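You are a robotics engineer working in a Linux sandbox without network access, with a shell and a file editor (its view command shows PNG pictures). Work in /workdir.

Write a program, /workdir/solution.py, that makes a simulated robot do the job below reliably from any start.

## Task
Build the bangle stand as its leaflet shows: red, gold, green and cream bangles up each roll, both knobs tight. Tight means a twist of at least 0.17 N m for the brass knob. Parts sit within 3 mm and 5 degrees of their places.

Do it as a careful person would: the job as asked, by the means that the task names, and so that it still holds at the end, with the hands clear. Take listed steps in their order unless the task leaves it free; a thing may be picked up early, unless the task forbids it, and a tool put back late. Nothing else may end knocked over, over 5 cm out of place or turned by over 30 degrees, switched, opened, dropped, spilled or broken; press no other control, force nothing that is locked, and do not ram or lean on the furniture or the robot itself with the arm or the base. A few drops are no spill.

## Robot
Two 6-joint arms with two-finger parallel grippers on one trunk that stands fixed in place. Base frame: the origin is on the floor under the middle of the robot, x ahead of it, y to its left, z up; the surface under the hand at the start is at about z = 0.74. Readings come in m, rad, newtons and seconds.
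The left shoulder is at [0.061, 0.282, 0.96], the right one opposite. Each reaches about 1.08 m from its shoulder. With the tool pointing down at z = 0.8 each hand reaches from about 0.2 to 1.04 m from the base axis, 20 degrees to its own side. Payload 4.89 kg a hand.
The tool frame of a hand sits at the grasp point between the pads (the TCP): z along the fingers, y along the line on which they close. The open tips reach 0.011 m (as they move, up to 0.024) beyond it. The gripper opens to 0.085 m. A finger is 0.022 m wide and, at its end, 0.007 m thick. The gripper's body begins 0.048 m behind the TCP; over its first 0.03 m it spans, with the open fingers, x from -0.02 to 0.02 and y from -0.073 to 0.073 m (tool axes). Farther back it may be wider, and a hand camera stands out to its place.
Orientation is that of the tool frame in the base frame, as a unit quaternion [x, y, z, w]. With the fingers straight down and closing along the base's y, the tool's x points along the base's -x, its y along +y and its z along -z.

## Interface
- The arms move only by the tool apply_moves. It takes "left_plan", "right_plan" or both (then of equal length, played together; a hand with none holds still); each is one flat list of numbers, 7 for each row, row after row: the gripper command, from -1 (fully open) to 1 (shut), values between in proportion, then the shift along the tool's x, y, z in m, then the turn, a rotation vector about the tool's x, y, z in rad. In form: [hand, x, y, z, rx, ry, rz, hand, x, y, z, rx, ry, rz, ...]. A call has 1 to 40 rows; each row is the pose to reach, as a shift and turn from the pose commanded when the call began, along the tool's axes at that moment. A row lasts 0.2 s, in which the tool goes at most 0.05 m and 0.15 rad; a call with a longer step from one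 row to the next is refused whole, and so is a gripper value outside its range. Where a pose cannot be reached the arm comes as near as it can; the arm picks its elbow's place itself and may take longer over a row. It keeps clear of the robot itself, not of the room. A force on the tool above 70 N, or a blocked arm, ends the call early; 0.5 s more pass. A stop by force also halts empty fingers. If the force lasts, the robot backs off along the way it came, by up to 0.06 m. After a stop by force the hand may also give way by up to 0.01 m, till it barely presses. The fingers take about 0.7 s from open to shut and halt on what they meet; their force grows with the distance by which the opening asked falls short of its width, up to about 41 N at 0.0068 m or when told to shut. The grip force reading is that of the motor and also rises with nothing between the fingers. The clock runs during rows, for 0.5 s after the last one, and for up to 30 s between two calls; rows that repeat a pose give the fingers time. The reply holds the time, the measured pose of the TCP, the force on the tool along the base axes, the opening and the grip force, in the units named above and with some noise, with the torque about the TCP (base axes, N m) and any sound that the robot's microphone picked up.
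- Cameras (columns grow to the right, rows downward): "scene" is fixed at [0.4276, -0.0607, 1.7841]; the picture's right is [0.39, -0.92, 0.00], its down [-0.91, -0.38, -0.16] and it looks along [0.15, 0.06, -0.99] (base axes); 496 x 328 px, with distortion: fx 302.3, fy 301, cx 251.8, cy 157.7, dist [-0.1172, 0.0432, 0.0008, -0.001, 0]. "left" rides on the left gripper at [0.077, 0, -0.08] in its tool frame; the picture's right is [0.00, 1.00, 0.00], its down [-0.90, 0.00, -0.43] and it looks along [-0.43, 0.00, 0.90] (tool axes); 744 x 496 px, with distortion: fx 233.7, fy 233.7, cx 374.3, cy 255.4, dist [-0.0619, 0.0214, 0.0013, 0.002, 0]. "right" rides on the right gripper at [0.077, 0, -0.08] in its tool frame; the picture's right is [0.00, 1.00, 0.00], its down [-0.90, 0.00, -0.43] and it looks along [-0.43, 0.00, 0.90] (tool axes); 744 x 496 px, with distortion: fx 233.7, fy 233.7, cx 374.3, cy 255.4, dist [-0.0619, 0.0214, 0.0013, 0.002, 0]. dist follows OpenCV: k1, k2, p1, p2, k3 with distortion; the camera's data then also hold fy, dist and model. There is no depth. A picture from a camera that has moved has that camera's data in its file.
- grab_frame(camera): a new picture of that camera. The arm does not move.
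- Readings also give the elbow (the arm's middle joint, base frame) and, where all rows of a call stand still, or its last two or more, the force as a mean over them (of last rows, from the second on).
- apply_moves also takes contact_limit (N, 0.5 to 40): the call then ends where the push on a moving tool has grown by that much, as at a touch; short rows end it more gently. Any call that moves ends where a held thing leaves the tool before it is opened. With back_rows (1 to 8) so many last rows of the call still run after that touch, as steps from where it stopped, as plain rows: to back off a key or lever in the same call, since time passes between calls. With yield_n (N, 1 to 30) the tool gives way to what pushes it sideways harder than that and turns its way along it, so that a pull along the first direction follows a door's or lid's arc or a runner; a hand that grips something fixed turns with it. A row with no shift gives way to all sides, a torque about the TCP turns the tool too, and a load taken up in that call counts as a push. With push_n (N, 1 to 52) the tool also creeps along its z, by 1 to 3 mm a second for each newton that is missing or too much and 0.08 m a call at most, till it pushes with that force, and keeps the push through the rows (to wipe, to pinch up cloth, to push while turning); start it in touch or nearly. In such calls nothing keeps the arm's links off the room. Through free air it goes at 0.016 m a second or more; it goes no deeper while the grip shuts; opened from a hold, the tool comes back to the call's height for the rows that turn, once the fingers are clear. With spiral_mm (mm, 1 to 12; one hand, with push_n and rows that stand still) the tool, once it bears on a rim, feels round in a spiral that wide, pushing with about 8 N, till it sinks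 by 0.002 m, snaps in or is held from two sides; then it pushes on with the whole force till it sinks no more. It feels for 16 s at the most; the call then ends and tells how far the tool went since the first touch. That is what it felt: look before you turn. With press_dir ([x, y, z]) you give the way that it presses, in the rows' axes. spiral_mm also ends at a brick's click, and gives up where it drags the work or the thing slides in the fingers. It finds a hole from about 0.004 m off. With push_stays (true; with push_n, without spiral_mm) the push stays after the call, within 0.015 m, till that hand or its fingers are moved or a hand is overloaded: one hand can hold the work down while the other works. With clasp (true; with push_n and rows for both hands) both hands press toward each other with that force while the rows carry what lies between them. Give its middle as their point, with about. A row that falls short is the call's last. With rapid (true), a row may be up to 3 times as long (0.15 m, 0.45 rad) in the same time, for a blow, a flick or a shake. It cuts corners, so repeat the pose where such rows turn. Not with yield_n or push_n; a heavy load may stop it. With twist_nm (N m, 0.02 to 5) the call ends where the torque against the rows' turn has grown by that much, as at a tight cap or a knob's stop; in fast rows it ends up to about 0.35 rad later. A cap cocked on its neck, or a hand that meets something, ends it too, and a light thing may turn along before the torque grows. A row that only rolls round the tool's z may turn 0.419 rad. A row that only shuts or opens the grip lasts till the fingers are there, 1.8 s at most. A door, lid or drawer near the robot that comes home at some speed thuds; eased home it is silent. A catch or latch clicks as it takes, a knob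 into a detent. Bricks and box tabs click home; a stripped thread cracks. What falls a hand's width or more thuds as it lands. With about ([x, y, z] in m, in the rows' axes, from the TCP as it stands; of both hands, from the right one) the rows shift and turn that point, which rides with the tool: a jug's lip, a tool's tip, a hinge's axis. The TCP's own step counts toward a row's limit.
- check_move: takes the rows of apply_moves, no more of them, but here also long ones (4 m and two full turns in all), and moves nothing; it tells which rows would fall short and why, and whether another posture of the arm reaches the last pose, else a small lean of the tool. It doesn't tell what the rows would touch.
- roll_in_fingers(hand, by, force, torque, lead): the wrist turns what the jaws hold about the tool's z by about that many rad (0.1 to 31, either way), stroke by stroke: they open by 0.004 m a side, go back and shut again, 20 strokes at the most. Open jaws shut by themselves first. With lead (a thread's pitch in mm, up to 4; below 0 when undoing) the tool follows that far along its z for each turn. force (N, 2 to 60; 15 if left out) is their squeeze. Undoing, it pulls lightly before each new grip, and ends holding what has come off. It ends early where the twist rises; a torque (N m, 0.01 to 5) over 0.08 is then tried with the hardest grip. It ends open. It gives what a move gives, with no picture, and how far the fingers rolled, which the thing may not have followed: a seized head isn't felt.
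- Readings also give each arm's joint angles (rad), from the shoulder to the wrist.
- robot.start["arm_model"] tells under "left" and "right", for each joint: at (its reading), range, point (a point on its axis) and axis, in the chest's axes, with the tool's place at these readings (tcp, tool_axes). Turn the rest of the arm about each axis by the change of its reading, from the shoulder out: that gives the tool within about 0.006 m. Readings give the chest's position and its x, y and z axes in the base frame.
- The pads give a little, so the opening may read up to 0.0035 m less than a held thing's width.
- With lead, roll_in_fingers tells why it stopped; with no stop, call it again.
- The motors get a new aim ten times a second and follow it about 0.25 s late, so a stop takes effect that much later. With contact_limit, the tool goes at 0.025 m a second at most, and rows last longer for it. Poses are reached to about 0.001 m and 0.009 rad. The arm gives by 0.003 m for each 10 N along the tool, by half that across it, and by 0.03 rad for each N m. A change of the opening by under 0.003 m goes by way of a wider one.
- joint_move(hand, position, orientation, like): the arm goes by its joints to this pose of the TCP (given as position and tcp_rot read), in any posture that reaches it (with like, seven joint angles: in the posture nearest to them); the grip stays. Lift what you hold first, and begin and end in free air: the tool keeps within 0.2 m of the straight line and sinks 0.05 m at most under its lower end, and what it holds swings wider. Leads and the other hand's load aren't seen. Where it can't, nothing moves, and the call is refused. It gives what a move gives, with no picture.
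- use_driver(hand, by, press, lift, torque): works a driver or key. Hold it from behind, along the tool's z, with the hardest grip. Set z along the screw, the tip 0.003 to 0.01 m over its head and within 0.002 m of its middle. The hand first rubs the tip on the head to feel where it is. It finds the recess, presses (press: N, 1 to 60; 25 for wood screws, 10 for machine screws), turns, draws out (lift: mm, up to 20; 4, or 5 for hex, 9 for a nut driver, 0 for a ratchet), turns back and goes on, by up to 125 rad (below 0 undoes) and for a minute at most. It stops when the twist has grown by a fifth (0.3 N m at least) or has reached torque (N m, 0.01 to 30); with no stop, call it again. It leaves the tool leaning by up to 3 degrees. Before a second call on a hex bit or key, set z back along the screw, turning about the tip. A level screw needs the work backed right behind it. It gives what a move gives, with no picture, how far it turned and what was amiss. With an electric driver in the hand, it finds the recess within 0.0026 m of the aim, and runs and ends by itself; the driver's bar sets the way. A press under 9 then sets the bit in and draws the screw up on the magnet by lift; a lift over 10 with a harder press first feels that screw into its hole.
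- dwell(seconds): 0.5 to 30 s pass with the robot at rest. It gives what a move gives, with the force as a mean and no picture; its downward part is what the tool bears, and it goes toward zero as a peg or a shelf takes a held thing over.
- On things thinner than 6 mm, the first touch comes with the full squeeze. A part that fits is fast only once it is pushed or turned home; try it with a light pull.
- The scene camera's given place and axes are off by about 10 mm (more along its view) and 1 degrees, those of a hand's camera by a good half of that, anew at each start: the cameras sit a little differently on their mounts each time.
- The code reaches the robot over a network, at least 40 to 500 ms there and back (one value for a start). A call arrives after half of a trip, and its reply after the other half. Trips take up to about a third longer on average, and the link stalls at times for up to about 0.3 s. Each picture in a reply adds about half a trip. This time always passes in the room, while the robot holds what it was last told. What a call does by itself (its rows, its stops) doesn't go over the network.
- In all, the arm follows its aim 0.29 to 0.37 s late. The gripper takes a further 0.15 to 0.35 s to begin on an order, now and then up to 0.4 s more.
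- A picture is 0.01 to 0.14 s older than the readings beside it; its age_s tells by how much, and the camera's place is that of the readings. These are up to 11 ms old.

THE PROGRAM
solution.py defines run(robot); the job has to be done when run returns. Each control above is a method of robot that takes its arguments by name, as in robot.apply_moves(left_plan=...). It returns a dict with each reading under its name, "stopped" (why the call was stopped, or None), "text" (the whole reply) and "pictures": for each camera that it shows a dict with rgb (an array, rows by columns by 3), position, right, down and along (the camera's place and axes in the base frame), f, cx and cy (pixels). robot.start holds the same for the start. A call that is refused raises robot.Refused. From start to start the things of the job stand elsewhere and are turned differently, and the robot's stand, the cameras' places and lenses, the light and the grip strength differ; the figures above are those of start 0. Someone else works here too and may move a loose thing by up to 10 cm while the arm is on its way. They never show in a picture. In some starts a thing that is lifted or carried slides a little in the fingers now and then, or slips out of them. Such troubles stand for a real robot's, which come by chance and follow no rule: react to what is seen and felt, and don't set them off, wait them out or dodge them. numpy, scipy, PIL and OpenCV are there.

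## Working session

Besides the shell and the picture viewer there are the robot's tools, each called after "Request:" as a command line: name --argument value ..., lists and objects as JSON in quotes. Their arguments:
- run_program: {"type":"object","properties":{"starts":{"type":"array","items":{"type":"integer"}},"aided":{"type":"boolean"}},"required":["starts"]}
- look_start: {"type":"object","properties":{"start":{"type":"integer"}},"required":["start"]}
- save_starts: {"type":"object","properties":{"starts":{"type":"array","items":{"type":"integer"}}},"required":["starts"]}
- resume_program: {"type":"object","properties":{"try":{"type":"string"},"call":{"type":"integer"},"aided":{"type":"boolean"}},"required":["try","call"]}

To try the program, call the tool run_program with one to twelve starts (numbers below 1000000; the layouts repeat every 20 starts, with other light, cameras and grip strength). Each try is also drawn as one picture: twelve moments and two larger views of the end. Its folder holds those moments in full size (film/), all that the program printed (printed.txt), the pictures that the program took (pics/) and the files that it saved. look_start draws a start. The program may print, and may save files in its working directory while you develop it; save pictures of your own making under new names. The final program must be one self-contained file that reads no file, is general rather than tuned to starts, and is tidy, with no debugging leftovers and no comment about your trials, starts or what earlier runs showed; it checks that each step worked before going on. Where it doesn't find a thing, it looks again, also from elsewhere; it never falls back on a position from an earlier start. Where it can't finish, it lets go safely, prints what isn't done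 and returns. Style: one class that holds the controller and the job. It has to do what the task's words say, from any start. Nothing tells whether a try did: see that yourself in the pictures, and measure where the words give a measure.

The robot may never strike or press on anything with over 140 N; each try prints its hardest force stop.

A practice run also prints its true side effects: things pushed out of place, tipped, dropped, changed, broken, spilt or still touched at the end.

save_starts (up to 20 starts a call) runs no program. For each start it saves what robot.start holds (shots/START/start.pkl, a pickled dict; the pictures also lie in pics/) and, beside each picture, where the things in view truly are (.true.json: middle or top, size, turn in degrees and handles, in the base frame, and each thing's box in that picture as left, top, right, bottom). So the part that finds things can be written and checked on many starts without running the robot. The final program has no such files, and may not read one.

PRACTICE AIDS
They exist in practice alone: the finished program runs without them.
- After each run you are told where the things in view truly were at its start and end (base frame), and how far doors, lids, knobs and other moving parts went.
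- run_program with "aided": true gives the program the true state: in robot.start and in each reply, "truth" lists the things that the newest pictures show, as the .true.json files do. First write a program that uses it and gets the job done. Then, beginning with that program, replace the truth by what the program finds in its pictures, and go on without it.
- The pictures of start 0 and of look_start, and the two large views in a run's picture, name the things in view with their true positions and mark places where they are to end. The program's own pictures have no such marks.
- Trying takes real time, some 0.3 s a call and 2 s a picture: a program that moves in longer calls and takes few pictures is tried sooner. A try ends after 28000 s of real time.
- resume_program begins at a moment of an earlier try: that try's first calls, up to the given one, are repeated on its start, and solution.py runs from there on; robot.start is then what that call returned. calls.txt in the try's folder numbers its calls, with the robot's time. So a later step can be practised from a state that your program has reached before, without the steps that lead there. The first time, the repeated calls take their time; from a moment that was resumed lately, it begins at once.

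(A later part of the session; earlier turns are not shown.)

Request:
run_program --starts '[0]' --aided true

```text
start 0: the program ran to its end; ended at 16 s after 18 calls; force stops 0; side effects: none; picture: runs/003_start0/film.png
truly, at the start (base frame, m): granite base middle [0.681, 0.056, 0.802], turned -85.0 degrees; bangle middle [0.429, 0.21, 0.747], turned -108.0 degrees; bangle middle [0.712, -0.156, 0.747], turned 144.0 degrees; bangle middle [0.774, -0.299, 0.747], turned 118.0 degrees; bangle middle [0.792, -0.05, 0.747], turned 94.0 degrees; bangle middle [0.679, 0.283, 0.747], turned 172.0 degrees; bangle middle [0.562, -0.263, 0.747], turned 33.0 degrees; bangle middle [0.552, 0.131, 0.747], turned -78.0 degrees; bangle middle [0.8, 0.14, 0.747], turned -110.0 degrees; flocked roll middle [0.539, 0.264, 0.779], turned 170.0 degrees; flocked roll middle [0.816, -0.157, 0.779], turned 10.0 degrees; carrying bar middle [0.533, -0.031, 0.746], turned -110.0 degrees; brass knob middle [0.783, 0.304, 0.751], turned 158.0 degrees; brass knob middle [0.561, -0.15, 0.751], turned 160.0 degrees; leg clamp middle [0.62, -0.405, 0.744], turned 0.0 degrees; clamp screw middle [0.67, -0.405, 0.754], turned 90.0 degrees
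truly, at the end (base frame, m): granite base middle [0.681, 0.056, 0.802], turned -85.0 degrees; bangle middle [0.429, 0.21, 0.747], turned -108.0 degrees; bangle middle [0.712, -0.156, 0.747], turned 144.0 degrees; bangle middle [0.774, -0.299, 0.747], turned 118.0 degrees; bangle middle [0.792, -0.05, 0.747], turned 94.0 degrees; bangle middle [0.679, 0.283, 0.747], turned 172.0 degrees; bangle middle [0.562, -0.263, 0.747], turned 33.0 degrees; bangle middle [0.552, 0.131, 0.747], turned -78.0 degrees; bangle middle [0.8, 0.14, 0.747], turned -110.0 degrees; flocked roll middle [0.539, 0.264, 0.779], turned 170.0 degrees; flocked roll middle [0.816, -0.157, 0.779], turned 10.0 degrees; carrying bar middle [0.533, -0.031, 0.746], turned -110.0 degrees; brass knob middle [0.783, 0.304, 0.751], turned 158.0 degrees; brass knob middle [0.561, -0.15, 0.751], turned 160.0 degrees; leg clamp middle [0.62, -0.405, 0.744], turned 0.0 degrees; clamp screw middle [0.67, -0.405, 0.754], turned 90.0 degrees
go left [0.55 0.35 1.1 ] -> [0.5496, 0.3501, 1.0996] None []
clock: 1.2
left_position: [0.5496, 0.3501, 1.0996]
left_tcp_rot: [0.0, 1.0, -0.001, 0.001]
left_ft_force: [0.3, 0.0, 0.7]
left_ft_torque: [0.01, 0.03, 0.03]
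left_finger_gap: 0.0852
left_gripper_force: 0.1
left_joint angles: [-0.134, -0.033, 0.0, 1.714, 1.682, 1.569, -0.134]
left_elbow: [0.0462, 0.4113, 1.385]
right_position: [0.5628, -0.2179, 1.0185]
right_tcp_rot: [0.0, 1.0, 0.0, 0.0]
right_ft_force: [0.3, -0.1, -1.0]
right_ft_torque: [0.01, -0.01, 0.02]
right_finger_gap: 0.0853
right_gripper_force: 0.1
right_joint angles: [0.133, 0.124, 0.0, 1.763, 1.885, 1.571, 0.133]
right_elbow: [0.111, -0.4047, 1.3831]
left joints allow a turn about the tool's z of: [2.793, -3.142]
chest position: [-0.0003, 0.0003, 0.9603]
chest axes: [[1.0, 0.0, 0.0], [0.0, 1.0, 0.0], [0.0, 0.0, 1.0]]
go right [0.72 0.02 1.05] -> [0.7212, 0.0198, 1.0492] None []
taken dict_keys(['stopped', 'text', 'taken', 'truth', 'pictures'])
go right [0.8  0.02 1.  ] -> [0.7996, 0.0205, 1.0014] None []
go right [0.84 0.02 0.92] -> [0.8397, 0.0186, 0.9208] None []
go right [0.8  0.02 1.  ] -> [0.7994, 0.0208, 0.9986] None []
go right [0.66  0.056 0.93 ] -> [0.6607, 0.056, 0.9302] None []
go right [0.6   0.056 0.9  ] -> [0.5997, 0.0558, 0.9002] None []
go right [ 0.56 -0.03  0.8 ] -> [0.5602, -0.0308, 0.8015] None []
go right [ 0.58 -0.15  0.79] -> [0.5798, -0.1495, 0.7893] None []
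go right [ 0.58  -0.263  0.79 ] -> [0.5811, -0.2632, 0.7902] None []
```

```bash
cd /workdir; ls -R runs/003_start0; cat runs/003_start0/calls.txt | cut -c1-200; cat runs/003_start0/pics/*03*right.json
```

```text
runs/003_start0:
calls.txt
film
film.png
pics
printed.txt
solution.py

runs/003_start0/film:
00_0s.png
01_0s.png
02_5s.png
03_5s.png
04_5s.png
05_5s.png
06_11s.png
07_11s.png
08_11s.png
09_11s.png
10_16s.png
11_16s.png

runs/003_start0/pics:
000_left.json
000_left.png
000_right.json
000_right.png
000_scene.json
000_scene.png
003_right.json
003_right.png
005_right.json
005_right.png
008_right.json
008_right.png
011_right.json
011_right.png
014_right.json
014_right.png
016_right.json
016_right.png
018_right.json
018_right.png
020_right.json
020_right.png
1 1.2 s apply_moves
2 3.5 s apply_moves
3 3.6 s grab_frame
4 5.0 s apply_moves
5 5.0 s grab_frame
6 6.4 s apply_moves
7 6.5 s grab_frame
8 7.9 s apply_moves
9 9.5 s apply_moves
10 9.6 s grab_frame
11 10.8 s apply_moves
12 10.8 s grab_frame
13 12.4 s apply_moves
14 12.5 s grab_frame
15 14.1 s apply_moves
16 14.1 s grab_frame
17 15.5 s apply_moves
18 15.6 s grab_frame
{"position": [0.6162, 0.0204, 1.0813], "right": [-0.0018, 1.0, -0.0025], "down": [0.568, 0.0031, 0.823], "along": [0.823, 0.0001, -0.568], "f": 233.7, "cx": 374.3, "cy": 255.4, "fy": 233.7, "dist": [-0.0619, 0.0214, 0.0013, 0.002, 0], "model": "radial", "age_s": 0.032}
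```

View /workdir/runs/003_start0/film.png

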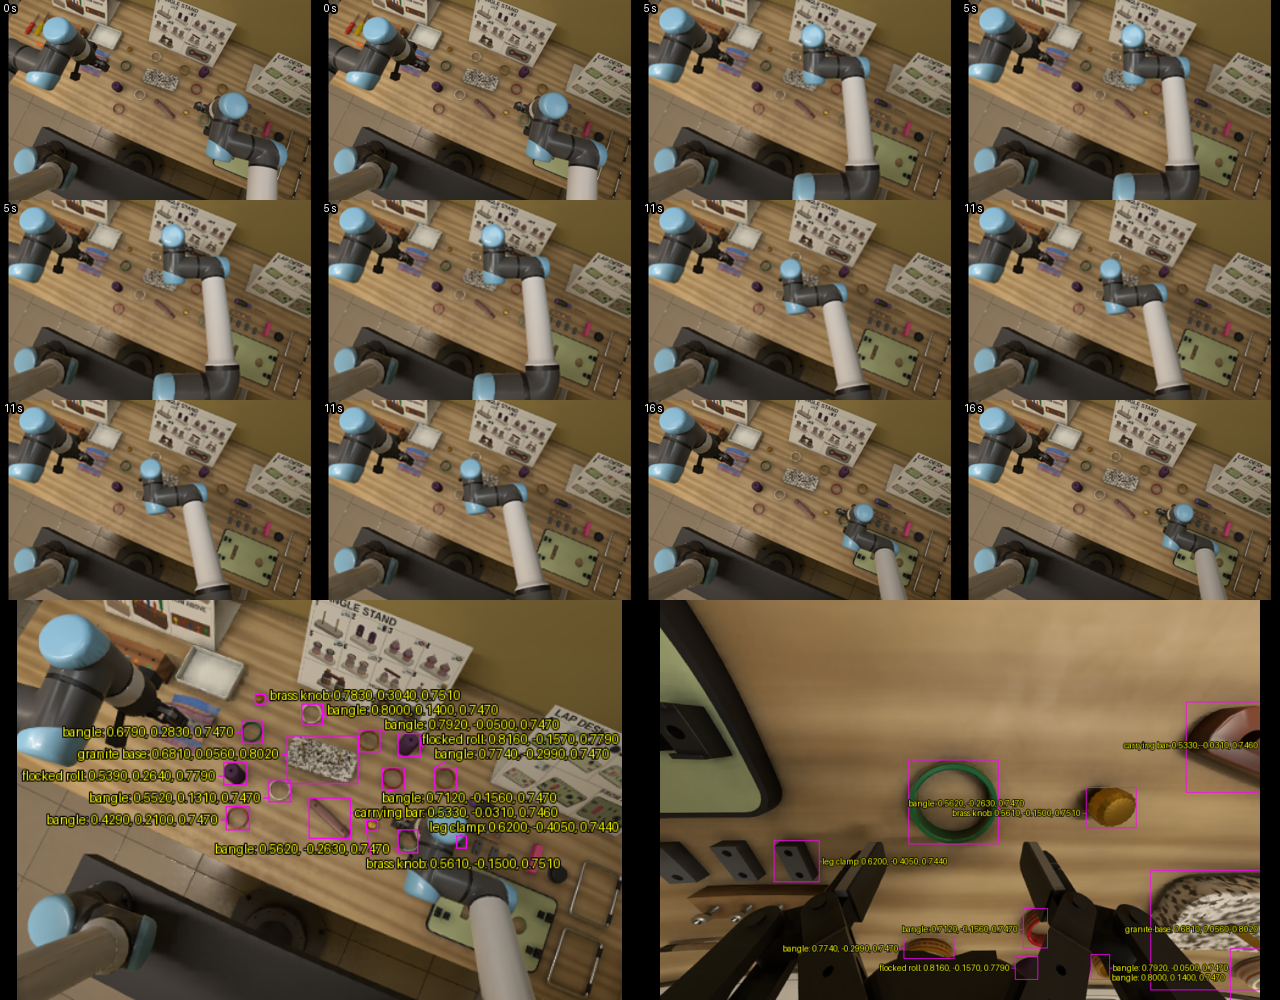

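```bash
cd /workdir; python3 -c "
import cv2
for n in ['005','008']:
    im=cv2.imread(f'runs/003_start0/pics/{n}_right.png')
    im=cv2.rotate(im,cv2.ROTATE_180)
    cv2.imwrite(f'tmp/leaf{n}.png',cv2.resize(im,None,fx=2,fy=2,interpolation=cv2.INTER_CUBIC))
"
```

```text
(no output)
```

View /workdir/tmp/leaf005.png

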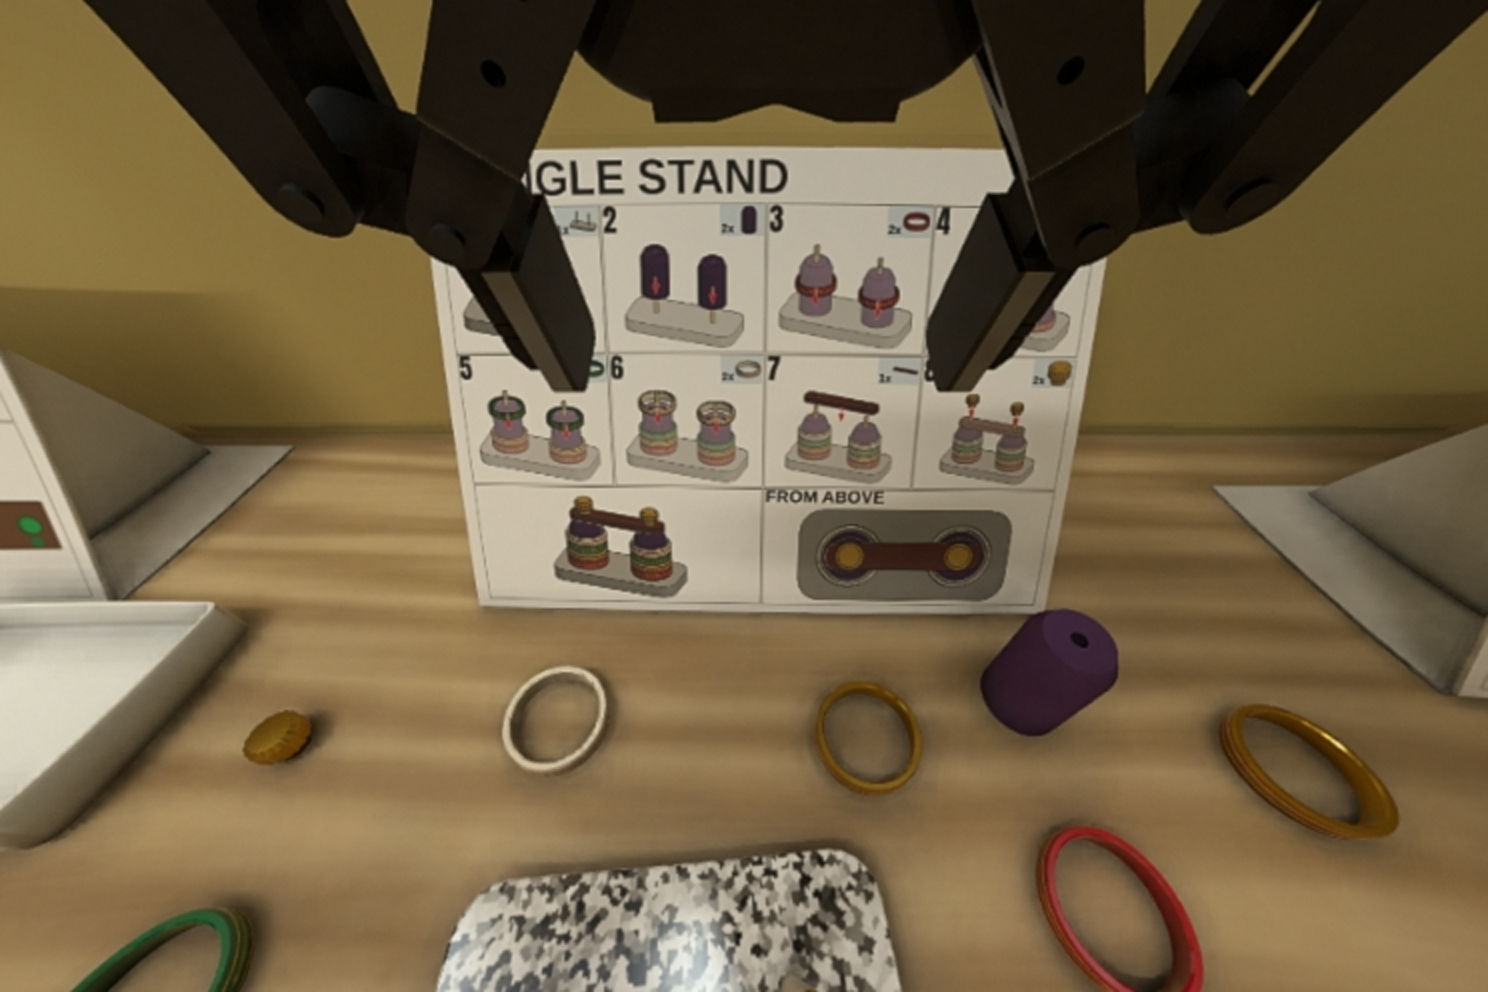

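View /workdir/tmp/leaf008.png

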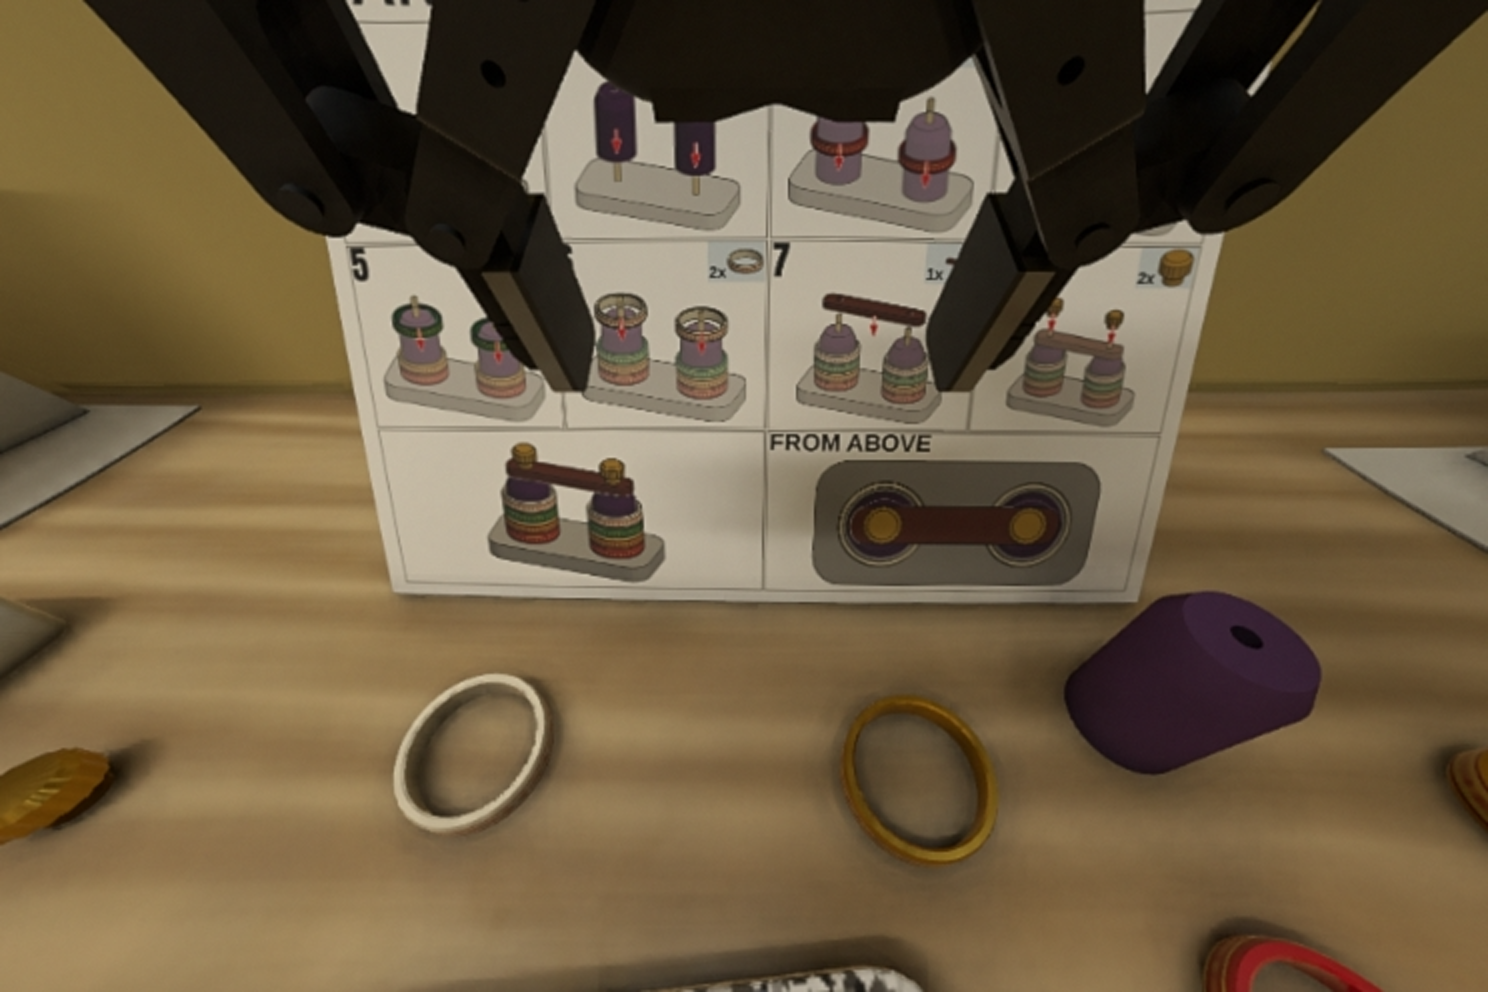

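```bash
cd /workdir; python3 -c "
import cv2,numpy as np
ims=[cv2.imread(f'runs/003_start0/pics/{n}_right.png') for n in ['011','014','016','018']]
cv2.imwrite('tmp/a.png',np.vstack([np.hstack(ims[:2]),np.hstack(ims[2:])]))
"; ls runs/003_start0/pics; cat runs/003_start0/pics/014_right.json
```

```text
000_left.json
000_left.png
000_right.json
000_right.png
000_scene.json
000_scene.png
003_right.json
003_right.png
005_right.json
005_right.png
008_right.json
008_right.png
011_right.json
011_right.png
014_right.json
014_right.png
016_right.json
016_right.png
018_right.json
018_right.png
020_right.json
020_right.png
{"position": [0.5244, 0.0562, 0.9815], "right": [0.0026, 1.0, 0.0017], "down": [0.9028, -0.003, 0.4302], "along": [0.4302, 0.0005, -0.9028], "f": 233.7, "cx": 374.3, "cy": 255.4, "fy": 233.7, "dist": [-0.0619, 0.0214, 0.0013, 0.002, 0], "model": "radial", "age_s": 0.028}
```

View /workdir/tmp/a.png

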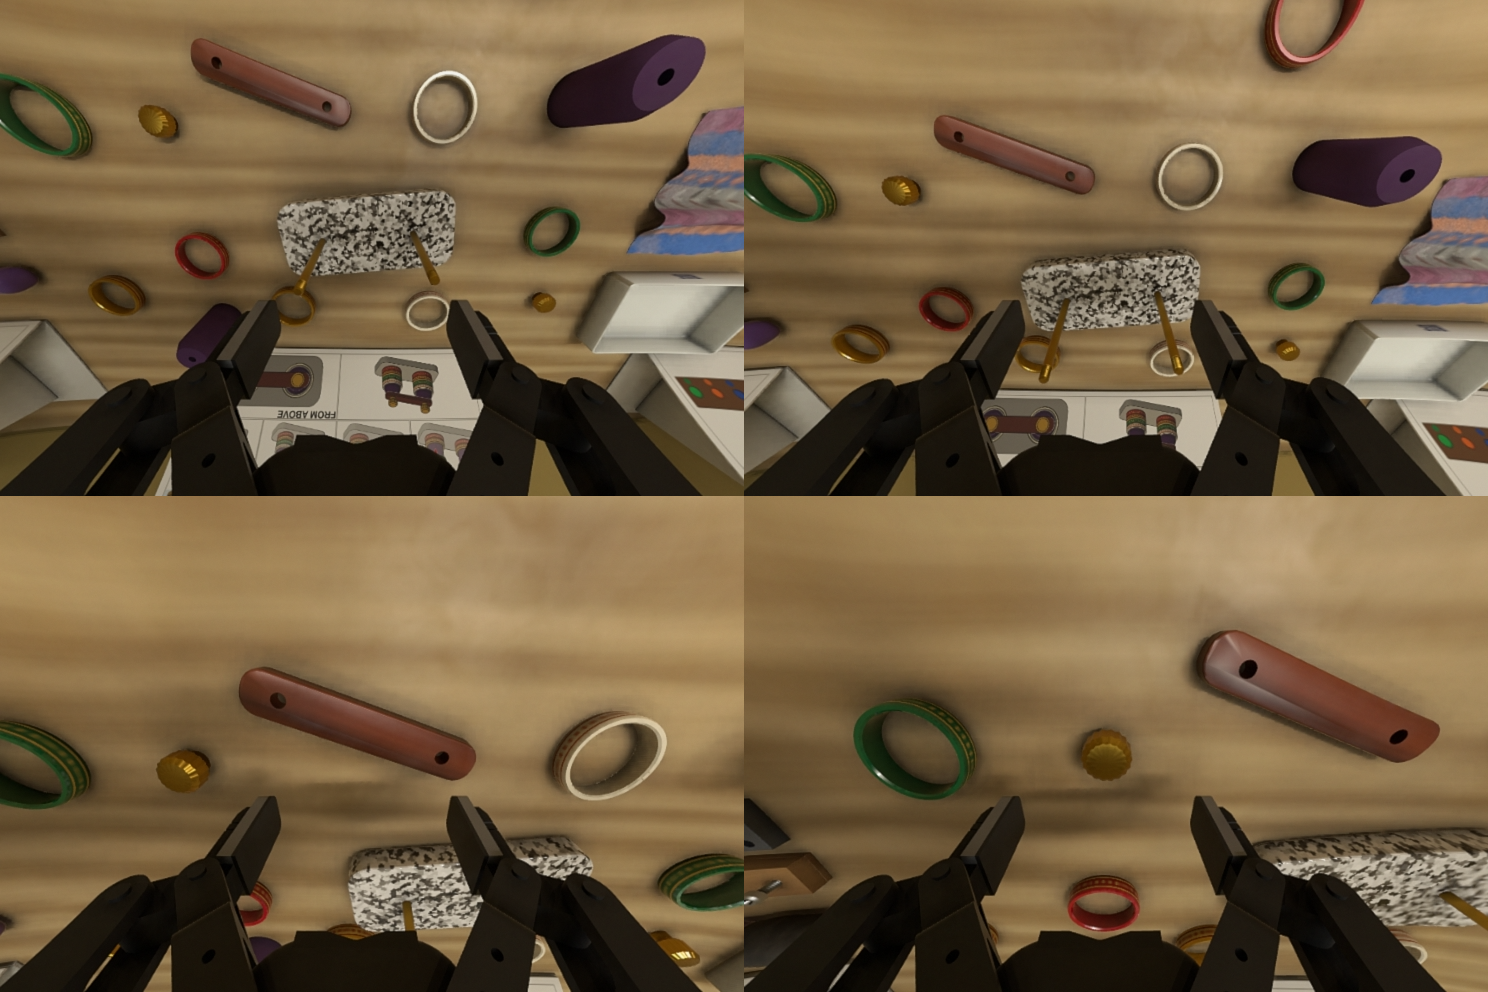

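```bash
cd /workdir; mkdir -p dev; cat > dev/lib0.py <<'E'
import numpy as np, cv2, json, pickle, os
from scipy.spatial.transform import Rotation as Ro

def down(yaw, pitch=0.0, roll=0.0):
    return Ro.from_euler('z', yaw, degrees=True) * Ro.from_euler('y', -pitch, degrees=True) * Ro.from_euler('x', roll, degrees=True) * Ro.from_quat([0,1,0,0])

class C:
    def __init__(s, robot):
        s.r = robot; s.last = robot.start; s.grip = {'left': -1, 'right': -1}
        s.cmd = {h: s.pose(h) for h in s.grip}; s.log=[]
    def pose(s, h):
        return np.array(s.last[h+'_position']), Ro.from_quat(s.last[h+'_tcp_rot'])
    def rep(s,h,tag):
        p,R=s.pose(h); pc,Rc=s.cmd[h]; L=s.last
        print(tag,h,'t',L.get('clock'),'p',np.round(p,4),'err',np.round((p-pc)*1000,1),'rot',np.round((R*Rc.inv()).as_rotvec()*1000,0),'F',L[h+'_ft_force'],'T',L[h+'_ft_torque'],'gap',L[h+'_finger_gap'],L[h+'_gripper_force'],L['stopped'])
        extra=[l for l in L['text'].split('\n') if not l.startswith(('left_','right_','chest','clock','left joints','right joints'))]
        if extra: print('   TEXT',extra)
    def go(s, h, p=None, R=None, v=0.04, hold=0, **kw):
        p0, R0 = s.cmd[h]
        R = R0 if R is None else R
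        p = p0 if p is None else np.array(p,float)
        d = R0.inv().apply(p-p0); w = (R0.inv()*R).as_rotvec()
        n = int(max(1, np.ceil(np.linalg.norm(d)/v), np.ceil(np.linalg.norm(w)/0.14)))
        rows = []
        for i in list(range(1, n+1))+[n]*hold:
            rows += [s.grip[h], *(d*i/n), *(w*i/n)]
        s.last = s.r.apply_moves(**{h+'_plan': [float(x) for x in rows]}, **kw)
        s.cmd[h]=(p,R)
        s.rep(h,'go')
        if s.last['stopped']: s.cmd[h]=s.pose(h)
    def fingers(s,h,gap):
        s.grip[h]=float(np.clip(1-2*gap/0.085,-1,1)); s.go(h,hold=2)
    def dwell(s,h,t=0.5):
        s.last=s.r.dwell(seconds=t); s.rep(h,'dwell')
    def shot(s, h, tag=''):
        r = s.r.grab_frame(camera=h)
        s.log.append(dict(tag=tag,hand=h,pic=r['pictures'][h],truth=r.get('truth'),last={k:v for k,v in s.last.items() if k not in('pictures',)}))
        return r
    def save(s):
        pickle.dump(s.log,open('log.pkl','wb'))
E
cat > dev/e2.py <<'E'
def run(robot):
    c = C(robot); h='right'
    print(os.getcwd(), [k for k in robot.start], [x for x in dir(robot) if not x.startswith('_')])
    c.go('left', [0.45, 0.45, 1.1])
    B=np.array([0.681,0.056,0.758])
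    def view(target,yaw,pitch,dist,tag,roll=0,back=0.0):
        R=down(yaw,pitch,roll)
        cam=R.apply([0.077,0,-0.08]); d=R.apply([-0.43+back,0,0.90]); d/=np.linalg.norm(d)
        p=np.array(target)-dist*d-cam
        c.go(h,p,R); c.dwell(h); c.shot(h,tag)
    for yaw,pitch,dist,back in [(0,0,.28,0),(60,0,.28,0),(120,0,.28,0.1),(60,0,.25,.4),(0,0,.25,.4),(-60,0,.25,.4),(-110,0,.28,.2),(-60,0,.33,0),(0,25,.3,0),(0,-20,.3,0)]:
        view(B,yaw,pitch,dist,'cal',back=back)
    c.go(h,[0.6,0.056,0.95],down(0))
    # side views
    c.go(h,[0.63,0.056,0.88],down(0,20)); c.dwell(h); c.shot(h,'rods')
    c.go(h,[0.66,0.004,0.88],down(0,20)); c.dwell(h); c.shot(h,'rods')
    c.go(h,[0.69,0.004,0.89],down(0,0)); c.dwell(h); c.shot(h,'rods')
    c.go(h,[0.76,0.004,0.885],down(0,0)); c.dwell(h); c.shot(h,'rods')
    c.go(h,[0.74,-0.157,0.89],down(0,0))
    c.go(h,[0.76,-0.157,0.83],down(0,15)); c.dwell(h); c.shot(h,'roll')
    c.go(h,[0.83,-0.157,0.85],down(0,0)); c.dwell(h); c.shot(h,'roll')
    c.go(h,[0.72,-0.156,0.85],down(0,0))
    c.go(h,[0.74,-0.156,0.775],down(0,0)); c.dwell(h); c.shot(h,'bangle')
    c.go(h,[0.70,-0.156,0.775],down(0,0)); c.dwell(h); c.shot(h,'bangle')
    c.go(h,[0.56,-0.15,0.82],down(0,0))
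    c.go(h,[0.545,-0.15,0.80],down(0,22)); c.dwell(h); c.shot(h,'knob')
    c.go(h,[0.56,-0.15,0.775],down(0,0)); c.dwell(h); c.shot(h,'knob')
    c.go(h,[0.56,-0.03,0.81],down(0,0))
    c.go(h,[0.58,-0.03,0.775],down(0,0)); c.dwell(h); c.shot(h,'bar')
    c.go(h,[0.5,-0.2,0.9],down(0,0))
    for g in [0.07,0.06,0.045,0.025,0.0]:
        c.fingers(h,g); c.shot(h,'gap')
    c.save()
E
cat dev/lib0.py dev/e2.py > solution.py
```

```text
(no output)
```

Request:
run_program --starts '[0]' --aided true

```text
start 0: the program ran to its end; ended at 84 s after 80 calls; force stops 0; side effects: none; picture: runs/004_start0/film.png
truly, at the start (base frame, m): granite base middle [0.681, 0.056, 0.802], turned -85.0 degrees; bangle middle [0.429, 0.21, 0.747], turned -108.0 degrees; bangle middle [0.712, -0.156, 0.747], turned 144.0 degrees; bangle middle [0.774, -0.299, 0.747], turned 118.0 degrees; bangle middle [0.792, -0.05, 0.747], turned 94.0 degrees; bangle middle [0.679, 0.283, 0.747], turned 172.0 degrees; bangle middle [0.562, -0.263, 0.747], turned 33.0 degrees; bangle middle [0.552, 0.131, 0.747], turned -78.0 degrees; bangle middle [0.8, 0.14, 0.747], turned -110.0 degrees; flocked roll middle [0.539, 0.264, 0.779], turned 170.0 degrees; flocked roll middle [0.816, -0.157, 0.779], turned 10.0 degrees; carrying bar middle [0.533, -0.031, 0.746], turned -110.0 degrees; brass knob middle [0.783, 0.304, 0.751], turned 158.0 degrees; brass knob middle [0.561, -0.15, 0.751], turned 160.0 degrees; leg clamp middle [0.62, -0.405, 0.744], turned 0.0 degrees; clamp screw middle [0.67, -0.405, 0.754], turned 90.0 degrees
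truly, at the end (base frame, m): granite base middle [0.681, 0.056, 0.802], turned -85.0 degrees; bangle middle [0.429, 0.21, 0.747], turned -108.0 degrees; bangle middle [0.712, -0.156, 0.747], turned 144.0 degrees; bangle middle [0.774, -0.299, 0.747], turned 118.0 degrees; bangle middle [0.792, -0.05, 0.747], turned 94.0 degrees; bangle middle [0.679, 0.283, 0.747], turned 172.0 degrees; bangle middle [0.562, -0.263, 0.747], turned 33.0 degrees; bangle middle [0.552, 0.131, 0.747], turned -78.0 degrees; bangle middle [0.8, 0.14, 0.747], turned -110.0 degrees; flocked roll middle [0.539, 0.264, 0.779], turned 170.0 degrees; flocked roll middle [0.816, -0.157, 0.779], turned 10.0 degrees; carrying bar middle [0.533, -0.031, 0.746], turned -110.0 degrees; brass knob middle [0.783, 0.304, 0.751], turned 158.0 degrees; brass knob middle [0.561, -0.15, 0.751], turned 160.0 degrees; leg clamp middle [0.62, -0.405, 0.744], turned 0.0 degrees; clamp screw middle [0.67, -0.405, 0.754], turned 90.0 degrees
[ 0.  2. -2.] F [0.5, 0.5, 0.1] T [0.03, -0.03, -0.01] gap 0.0853 0.1 None
dwell right t 59.4 p [ 0.7409 -0.1553  0.7753] err [0.9 0.7 0.3] rot [ 0.  2. -2.] F [-0.4, 0.0, 1.0] T [-0.02, -0.03, 0.03] gap 0.0853 0.1 None
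go right t 60.7 p [ 0.7006 -0.156   0.775 ] err [0.6 0.  0. ] rot [ 0.  2. -2.] F [0.2, 0.6, -0.1] T [0.0, -0.03, 0.03] gap 0.0853 0.1 None
dwell right t 61.7 p [ 0.7008 -0.1559  0.775 ] err [0.8 0.1 0. ] rot [ 0.  2. -2.] F [-0.4, 0.0, -0.7] T [-0.01, -0.02, 0.01] gap 0.0853 0.0 None
go right t 63.4 p [ 0.5606 -0.15    0.8202] err [0.6 0.  0.2] rot [ 0. -2. -2.] F [-0.3, -0.5, -0.2] T [0.01, -0.02, -0.05] gap 0.0853 0.0 None
go right t 64.7 p [ 0.5451 -0.1501  0.7997] err [ 0.1 -0.1 -0.3] rot [-2. -0. -0.] F [0.8, -0.4, -0.2] T [0.02, 0.0, -0.03] gap 0.0853 0.0 None
dwell right t 65.8 p [ 0.5453 -0.1502  0.7998] err [ 0.3 -0.2 -0.2] rot [-2. -0. -0.] F [-0.4, -0.7, -0.3] T [0.02, -0.02, -0.02] gap 0.0853 0.2 None
go right t 67.2 p [ 0.5603 -0.1496  0.7748] err [ 0.3  0.4 -0.2] rot [2. 2. 0.] F [0.3, 0.0, 0.6] T [-0.03, 0.0, 0.02] gap 0.0853 0.1 None
dwell right t 68.3 p [ 0.5606 -0.1498  0.7748] err [ 0.6  0.2 -0.2] rot [0. 2. 0.] F [-0.5, 0.7, 0.2] T [-0.02, 0.01, 0.0] gap 0.0853 0.0 None
go right t 69.9 p [ 0.5608 -0.0308  0.8105] err [ 0.8 -0.8  0.5] rot [-2.  2.  0.] F [0.1, 0.2, -1.8] T [0.01, -0.01, -0.04] gap 0.0853 0.1 None
go right t 71.1 p [ 0.5805 -0.0308  0.7752] err [ 0.5 -0.8  0.2] rot [0. 4. 0.] F [-0.1, 0.3, -0.3] T [0.03, 0.0, 0.01] gap 0.0853 0.0 None
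dwell right t 72.2 p [ 0.5804 -0.0307  0.7751] err [ 0.4 -0.7  0.1] rot [0. 2. 0.] F [-0.5, -0.4, -0.3] T [0.0, 0.02, -0.01] gap 0.0853 0.0 None
go right t 74.2 p [ 0.4995 -0.2001  0.8994] err [-0.5 -0.1 -0.6] rot [4. 0. 0.] F [-0.2, -0.7, 0.8] T [0.04, -0.03, 0.01] gap 0.0853 0.0 None
go right t 76.0 p [ 0.4997 -0.2     0.8997] err [-0.3  0.  -0.3] rot [2. 0. 0.] F [0.3, -0.5, 0.1] T [0.01, -0.01, 0.0] gap 0.0701 0.1 None
go right t 77.8 p [ 0.4997 -0.2     0.8997] err [-0.3  0.  -0.3] rot [2. 0. 0.] F [-0.6, 0.6, 0.4] T [-0.01, 0.0, -0.02] gap 0.0601 0.1 None
go right t 79.7 p [ 0.4997 -0.2     0.8997] err [-0.3  0.  -0.3] rot [2. 0. 0.] F [-0.3, 0.3, 0.6] T [-0.02, 0.02, -0.02] gap 0.0449 0.1 None
go right t 81.5 p [ 0.4997 -0.2     0.8997] err [-0.3  0.  -0.3] rot [2. 0. 0.] F [1.0, 1.1, 0.2] T [-0.02, 0.01, -0.03] gap 0.0252 0.0 None
go right t 83.5 p [ 0.4997 -0.2     0.8997] err [-0.3  0.  -0.3] rot [2. 0. 0.] F [-1.1, -0.2, 0.6] T [0.01, 0.02, 0.0] gap 0.0 30.8 None
```

```bash
cd /workdir; head -32 runs/004_start0/printed.txt | cut -c1-220; ls runs/004_start0; cat > tmp/mont.py <<'E'
import sys,pickle,cv2,numpy as np
def mont(ims,cols=2,scale=1):
    ims=[cv2.resize(i,None,fx=scale,fy=scale,interpolation=cv2.INTER_AREA if scale<1 else cv2.INTER_CUBIC) for i in ims]
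    while len(ims)%cols: ims.append(np.zeros_like(ims[0]))
    return np.vstack([np.hstack(ims[i:i+cols]) for i in range(0,len(ims),cols)])
def wr(n,im): cv2.imwrite(f'/workdir/tmp/{n}.png',np.ascontiguousarray(im[...,::-1]))
E
python3 -c "
import sys; sys.path.insert(0,'tmp')
from mont import *
L=pickle.load(open('runs/004_start0/log.pkl','rb'))
print([(i,l['tag']) for i,l in enumerate(L)])
print(L[0]['truth'])
wr('a',mont([l['pic']['rgb'] for l in L[:9]],3,0.66))
wr('b',mont([l['pic']['rgb'] for l in L[10:16]],2,1))
"
```

```text
/workdir/runs/004_start0 ['stopped', 'text', 'clock', 'left_position', 'left_tcp_rot', 'left_ft_force', 'left_ft_torque', 'left_finger_gap', 'left_gripper_force', 'left_joint angles', 'left_elbow', 'right_position', 'rig
go left t 1.8 p [0.45   0.4494 1.0993] err [ 0.  -0.6 -0.7] rot [-4. -2.  0.] F [0.4, 1.0, 0.7] T [-0.04, -0.01, 0.0] gap 0.0852 0.0 None
go right t 4.3 p [0.6381 0.0559 0.93  ] err [ 0.8 -0.1 -0.6] rot [-2.  2.  0.] F [0.2, -0.8, -0.3] T [0.01, -0.01, 0.03] gap 0.0853 0.0 None
dwell right t 5.3 p [0.639  0.056  0.9301] err [ 1.7  0.  -0.5] rot [0. 0. 0.] F [0.7, 0.1, -0.3] T [-0.02, 0.02, 0.02] gap 0.0853 0.1 None
go right t 7.8 p [0.6594 0.018  0.9307] err [ 0.3 -0.1  0.1] rot [ 3.  2. -2.] F [0.0, 0.0, 0.4] T [-0.01, 0.02, 0.01] gap 0.0853 0.1 None
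dwell right t 8.8 p [0.6595 0.0179 0.9306] err [ 0.4 -0.2 -0. ] rot [ 3.  2. -2.] F [1.1, 0.9, -0.4] T [-0.03, 0.0, -0.05] gap 0.0853 0.1 None
go right t 11.3 p [0.6906 0.0399 0.9404] err [-0.1  0.7 -0.5] rot [1. 2. 3.] F [0.3, -0.1, -0.3] T [-0.01, -0.01, -0.01] gap 0.0853 0.1 None
dwell right t 12.4 p [0.6904 0.0394 0.9408] err [-0.3  0.2 -0.1] rot [1. 2. 2.] F [0.0, 0.4, 0.3] T [0.02, -0.01, 0.01] gap 0.0853 0.1 None
go right t 14.8 p [0.7153 0.1144 0.9278] err [-0.  -1.1 -0.1] rot [-2.  3.  2.] F [-0.1, 0.2, 0.0] T [0.02, 0.01, 0.0] gap 0.0853 0.1 None
dwell right t 15.9 p [0.7154 0.1144 0.928 ] err [ 0.1 -1.1  0.1] rot [-2.  3.  2.] F [-0.5, -0.5, -0.3] T [0.0, 0.01, 0.03] gap 0.0853 0.1 None
go right t 18.4 p [0.7498 0.0563 0.9282] err [0.1 0.3 0.3] rot [4. 4. 2.] F [0.8, -0.4, -0.7] T [-0.03, -0.04, 0.0] gap 0.0853 0.1 None
dwell right t 19.4 p [0.7499 0.0563 0.9282] err [0.2 0.3 0.3] rot [2. 2. 4.] F [-0.6, -0.9, 0.2] T [-0.03, 0.04, 0.01] gap 0.0853 0.0 None
go right t 21.9 p [ 0.7158 -0.0034  0.9283] err [0.5 0.1 0.4] rot [ 5.  4. -0.] F [-0.2, -0.6, 0.1] T [0.03, -0.01, 0.0] gap 0.0853 0.0 None
dwell right t 22.9 p [ 0.7159 -0.0034  0.9281] err [0.6 0.1 0.2] rot [ 3.  5. -0.] F [-0.1, 0.1, -0.3] T [0.01, 0.04, -0.03] gap 0.0853 0.0 None
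go right t 25.1 p [0.6781 0.0485 0.9497] err [-0.3 -0.3  0.4] rot [-1.  2.  1.] F [-1.3, 0.5, -0.2] T [0.0, -0.01, -0.03] gap 0.0853 0.0 None
dwell right t 26.2 p [0.6783 0.0484 0.9498] err [-0.1 -0.4  0.5] rot [-1.  2.  1.] F [0.6, 0.0, 0.7] T [0.02, 0.0, 0.0] gap 0.0853 0.2 None
go right t 28.4 p [0.6478 0.1118 0.9756] err [-0.6 -0.7 -0.2] rot [-4. -2. -3.] F [0.0, -0.9, 0.0] T [-0.03, -0.03, -0.02] gap 0.0853 0.1 None
dwell right t 29.5 p [0.648  0.1117 0.9756] err [-0.4 -0.8 -0.2] rot [-4. -2. -3.] F [0.4, -0.3, 0.0] T [0.0, 0.0, -0.04] gap 0.0853 0.1 None
go right t 32.2 p [0.5528 0.0559 0.9087] err [-0.2 -0.1 -0. ] rot [-1. -3.  4.] F [0.1, -0.5, -1.1] T [-0.01, 0.01, -0.02] gap 0.0853 0.0 None
dwell right t 33.2 p [0.553  0.0557 0.9085] err [ 0.  -0.3 -0.2] rot [-2. -1.  2.] F [-0.3, -0.6, -0.4] T [0.03, 0.01, 0.01] gap 0.0853 0.0 None
go right t 35.3 p [0.698  0.0549 0.954 ] err [ 1.  -1.1 -1.1] rot [ 3. -1.  4.] F [0.5, -0.2, -0.6] T [0.01, 0.08, -0.01] gap 0.0853 0.0 None
dwell right t 36.4 p [0.6979 0.0549 0.9543] err [ 0.9 -1.1 -0.8] rot [1. 1. 4.] F [1.0, -0.4, 0.4] T [-0.05, 0.04, 0.02] gap 0.0853 0.0 None
go right t 38.8 p [0.6011 0.0554 0.9501] err [ 1.1 -0.6  0.1] rot [ 4. -2.  4.] F [-1.1, -0.2, 0.3] T [0.01, -0.02, 0.02] gap 0.0853 0.0 None
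go right t 40.3 p [0.6316 0.0559 0.8798] err [ 1.6 -0.1 -0.2] rot [2. 5. 2.] F [-0.4, 0.0, -0.8] T [0.01, 0.0, 0.01] gap 0.0853 0.1 None
dwell right t 41.3 p [0.6315 0.0559 0.8797] err [ 1.5 -0.1 -0.3] rot [2. 3. 2.] F [0.6, -0.4, 0.5] T [0.01, 0.0, 0.01] gap 0.0853 0.1 None
go right t 42.6 p [0.6616 0.0046 0.8786] err [ 1.6  0.6 -1.4] rot [3. 5. 5.] F [0.5, -0.2, -0.4] T [0.04, 0.03, 0.05] gap 0.0853 0.1 None
dwell right t 43.6 p [0.6618 0.0046 0.8786] err [ 1.8  0.6 -1.4] rot [2. 5. 2.] F [0.1, -0.3, -0.3] T [0.02, 0.0, -0.02] gap 0.0853 0.2 None
go right t 45.1 p [0.6908 0.0047 0.8887] err [ 0.8  0.7 -1.3] rot [0. 2. 4.] F [0.3, 0.1, -0.1] T [0.0, 0.02, 0.0] gap 0.0853 0.0 None
dwell right t 46.1 p [0.6911 0.0046 0.8887] err [ 1.1  0.6 -1.3] rot [0. 2. 4.] F [-0.2, -0.8, -0.1] T [0.01, -0.01, 0.0] gap 0.0853 0.0 None
go right t 47.4 p [0.761  0.004  0.8846] err [ 1.   0.  -0.4] rot [0. 4. 4.] F [0.3, 0.1, -0.4] T [0.0, 0.02, 0.04] gap 0.0853 0.0 None
dwell right t 48.4 p [0.7611 0.0039 0.8843] err [ 1.1 -0.1 -0.7] rot [0. 2. 4.] F [0.4, -0.2, 0.1] T [-0.02, 0.0, -0.01] gap 0.0853 0.1 None
go right t 50.3 p [ 0.7405 -0.1576  0.8898] err [ 0.5 -0.6 -0.2] rot [2. 2. 4.] F [-0.4, -0.4, 0.2] T [0.03, 0.01, -0.01] gap 0.0853 0.0 None
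calls.txt
film
film.png
log.pkl
pics
printed.txt
solution.py
[(0, 'cal'), (1, 'cal'), (2, 'cal'), (3, 'cal'), (4, 'cal'), (5, 'cal'), (6, 'cal'), (7, 'cal'), (8, 'cal'), (9, 'cal'), (10, 'rods'), (11, 'rods'), (12, 'rods'), (13, 'rods'), (14, 'roll'), (15, 'roll'), (16, 'bangle'), (17, 'bangle'), (18, 'knob'), (19, 'knob'), (20, 'bar'), (21, 'gap'), (22, 'gap'), (23, 'gap'), (24, 'gap'), (25, 'gap')]
[{'name': 'granite base', 'centre': [0.681, 0.056, 0.802], 'size': [0.2, 0.092, 0.124], 'yaw': -85.0, 'tilt': 0, 'foot_top_z': [0.74, 0.864]}, {'name': 'bangle', 'centre': [0.429, 0.21, 0.747], 'size': [0.063, 0.061, 0.014], 'yaw': -108.0, 'tilt': 0, 'foot_top_z': [0.74, 0.754]}, {'name': 'bangle', 'centre': [0.712, -0.156, 0.747], 'size': [0.063, 0.061, 0.014], 'yaw': 144.0, 'tilt': 0, 'foot_top_z': [0.74, 0.754]}, {'name': 'bangle', 'centre': [0.774, -0.299, 0.747], 'size': [0.063, 0.061, 0.014], 'yaw': 118.0, 'tilt': 0, 'foot_top_z': [0.74, 0.754]}, {'name': 'bangle', 'centre': [0.792, -0.05, 0.747], 'size': [0.063, 0.061, 0.014], 'yaw': 94.0, 'tilt': 0, 'foot_top_z': [0.74, 0.754]}, {'name': 'bangle', 'centre': [0.679, 0.283, 0.747], 'size': [0.063, 0.061, 0.014], 'yaw': 172.0, 'tilt': 0, 'foot_top_z': [0.74, 0.754]}, {'name': 'bangle', 'centre': [0.562, -0.263, 0.747], 'size': [0.063, 0.061, 0.014], 'yaw': 33.0, 'tilt': 0, 'foot_top_z': [0.74, 0.754]}, {'name': 'bangle', 'centre': [0.552, 0.131, 0.747], 'size': [0.063, 0.061, 0.014], 'yaw': -78.0, 'tilt': 0, 'foot_top_z': [0.74, 0.754]}, {'name': 'bangle', 'centre': [0.8, 0.14, 0.747], 'size': [0.063, 0.061, 0.014], 'yaw': -110.0, 'tilt': 0, 'foot_top_z': [0.74, 0.754]}, {'name': 'flocked roll', 'centre': [0.539, 0.264, 0.779], 'size': [0.05, 0.049, 0.078], 'yaw': 170.0, 'tilt': 0, 'foot_top_z': [0.74, 0.818]}, {'name':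 'flocked roll', 'centre': [0.816, -0.157, 0.779], 'size': [0.05, 0.049, 0.078], 'yaw': 10.0, 'tilt': 0, 'foot_top_z': [0.74, 0.818]}, {'name': 'carrying bar', 'centre': [0.533, -0.031, 0.746], 'size': [0.148, 0.028, 0.012], 'yaw': -110.0, 'tilt': 0, 'foot_top_z': [0.74, 0.752]}, {'name': 'brass knob', 'centre': [0.783, 0.304, 0.751], 'size': [0.027, 0.027, 0.022], 'yaw': 158.0, 'tilt': 0, 'foot_top_z': [0.74, 0.762]}, {'name': 'brass knob', 'centre': [0.561, -0.15, 0.751], 'size': [0.027, 0.027, 0.022], 'yaw': 160.0, 'tilt': 0, 'foot_top_z': [0.74, 0.762]}, {'name': 'bangle leaflet', 'centre': [0.973, 0.012, 0.873], 'size': [0.42, 0.193, 0.265], 'yaw': -91.0, 'tilt': 0, 'foot_top_z': [0.74, 1.005]}, {'name': 'duster', 'centre': [0.633, 0.484, 0.746], 'corners': [[0.545, 0.558, 0.741], [0.551, 0.399, 0.744], [0.711, 0.405, 0.741], [0.699, 0.563, 0.743]], 'top_z': 0.766, 'own_corners': [[0.551, 0.399, 0.744], [0.711, 0.405, 0.741], [0.699, 0.563, 0.743], [0.545, 0.558, 0.741]], 'lies_open': 0.8}]
```

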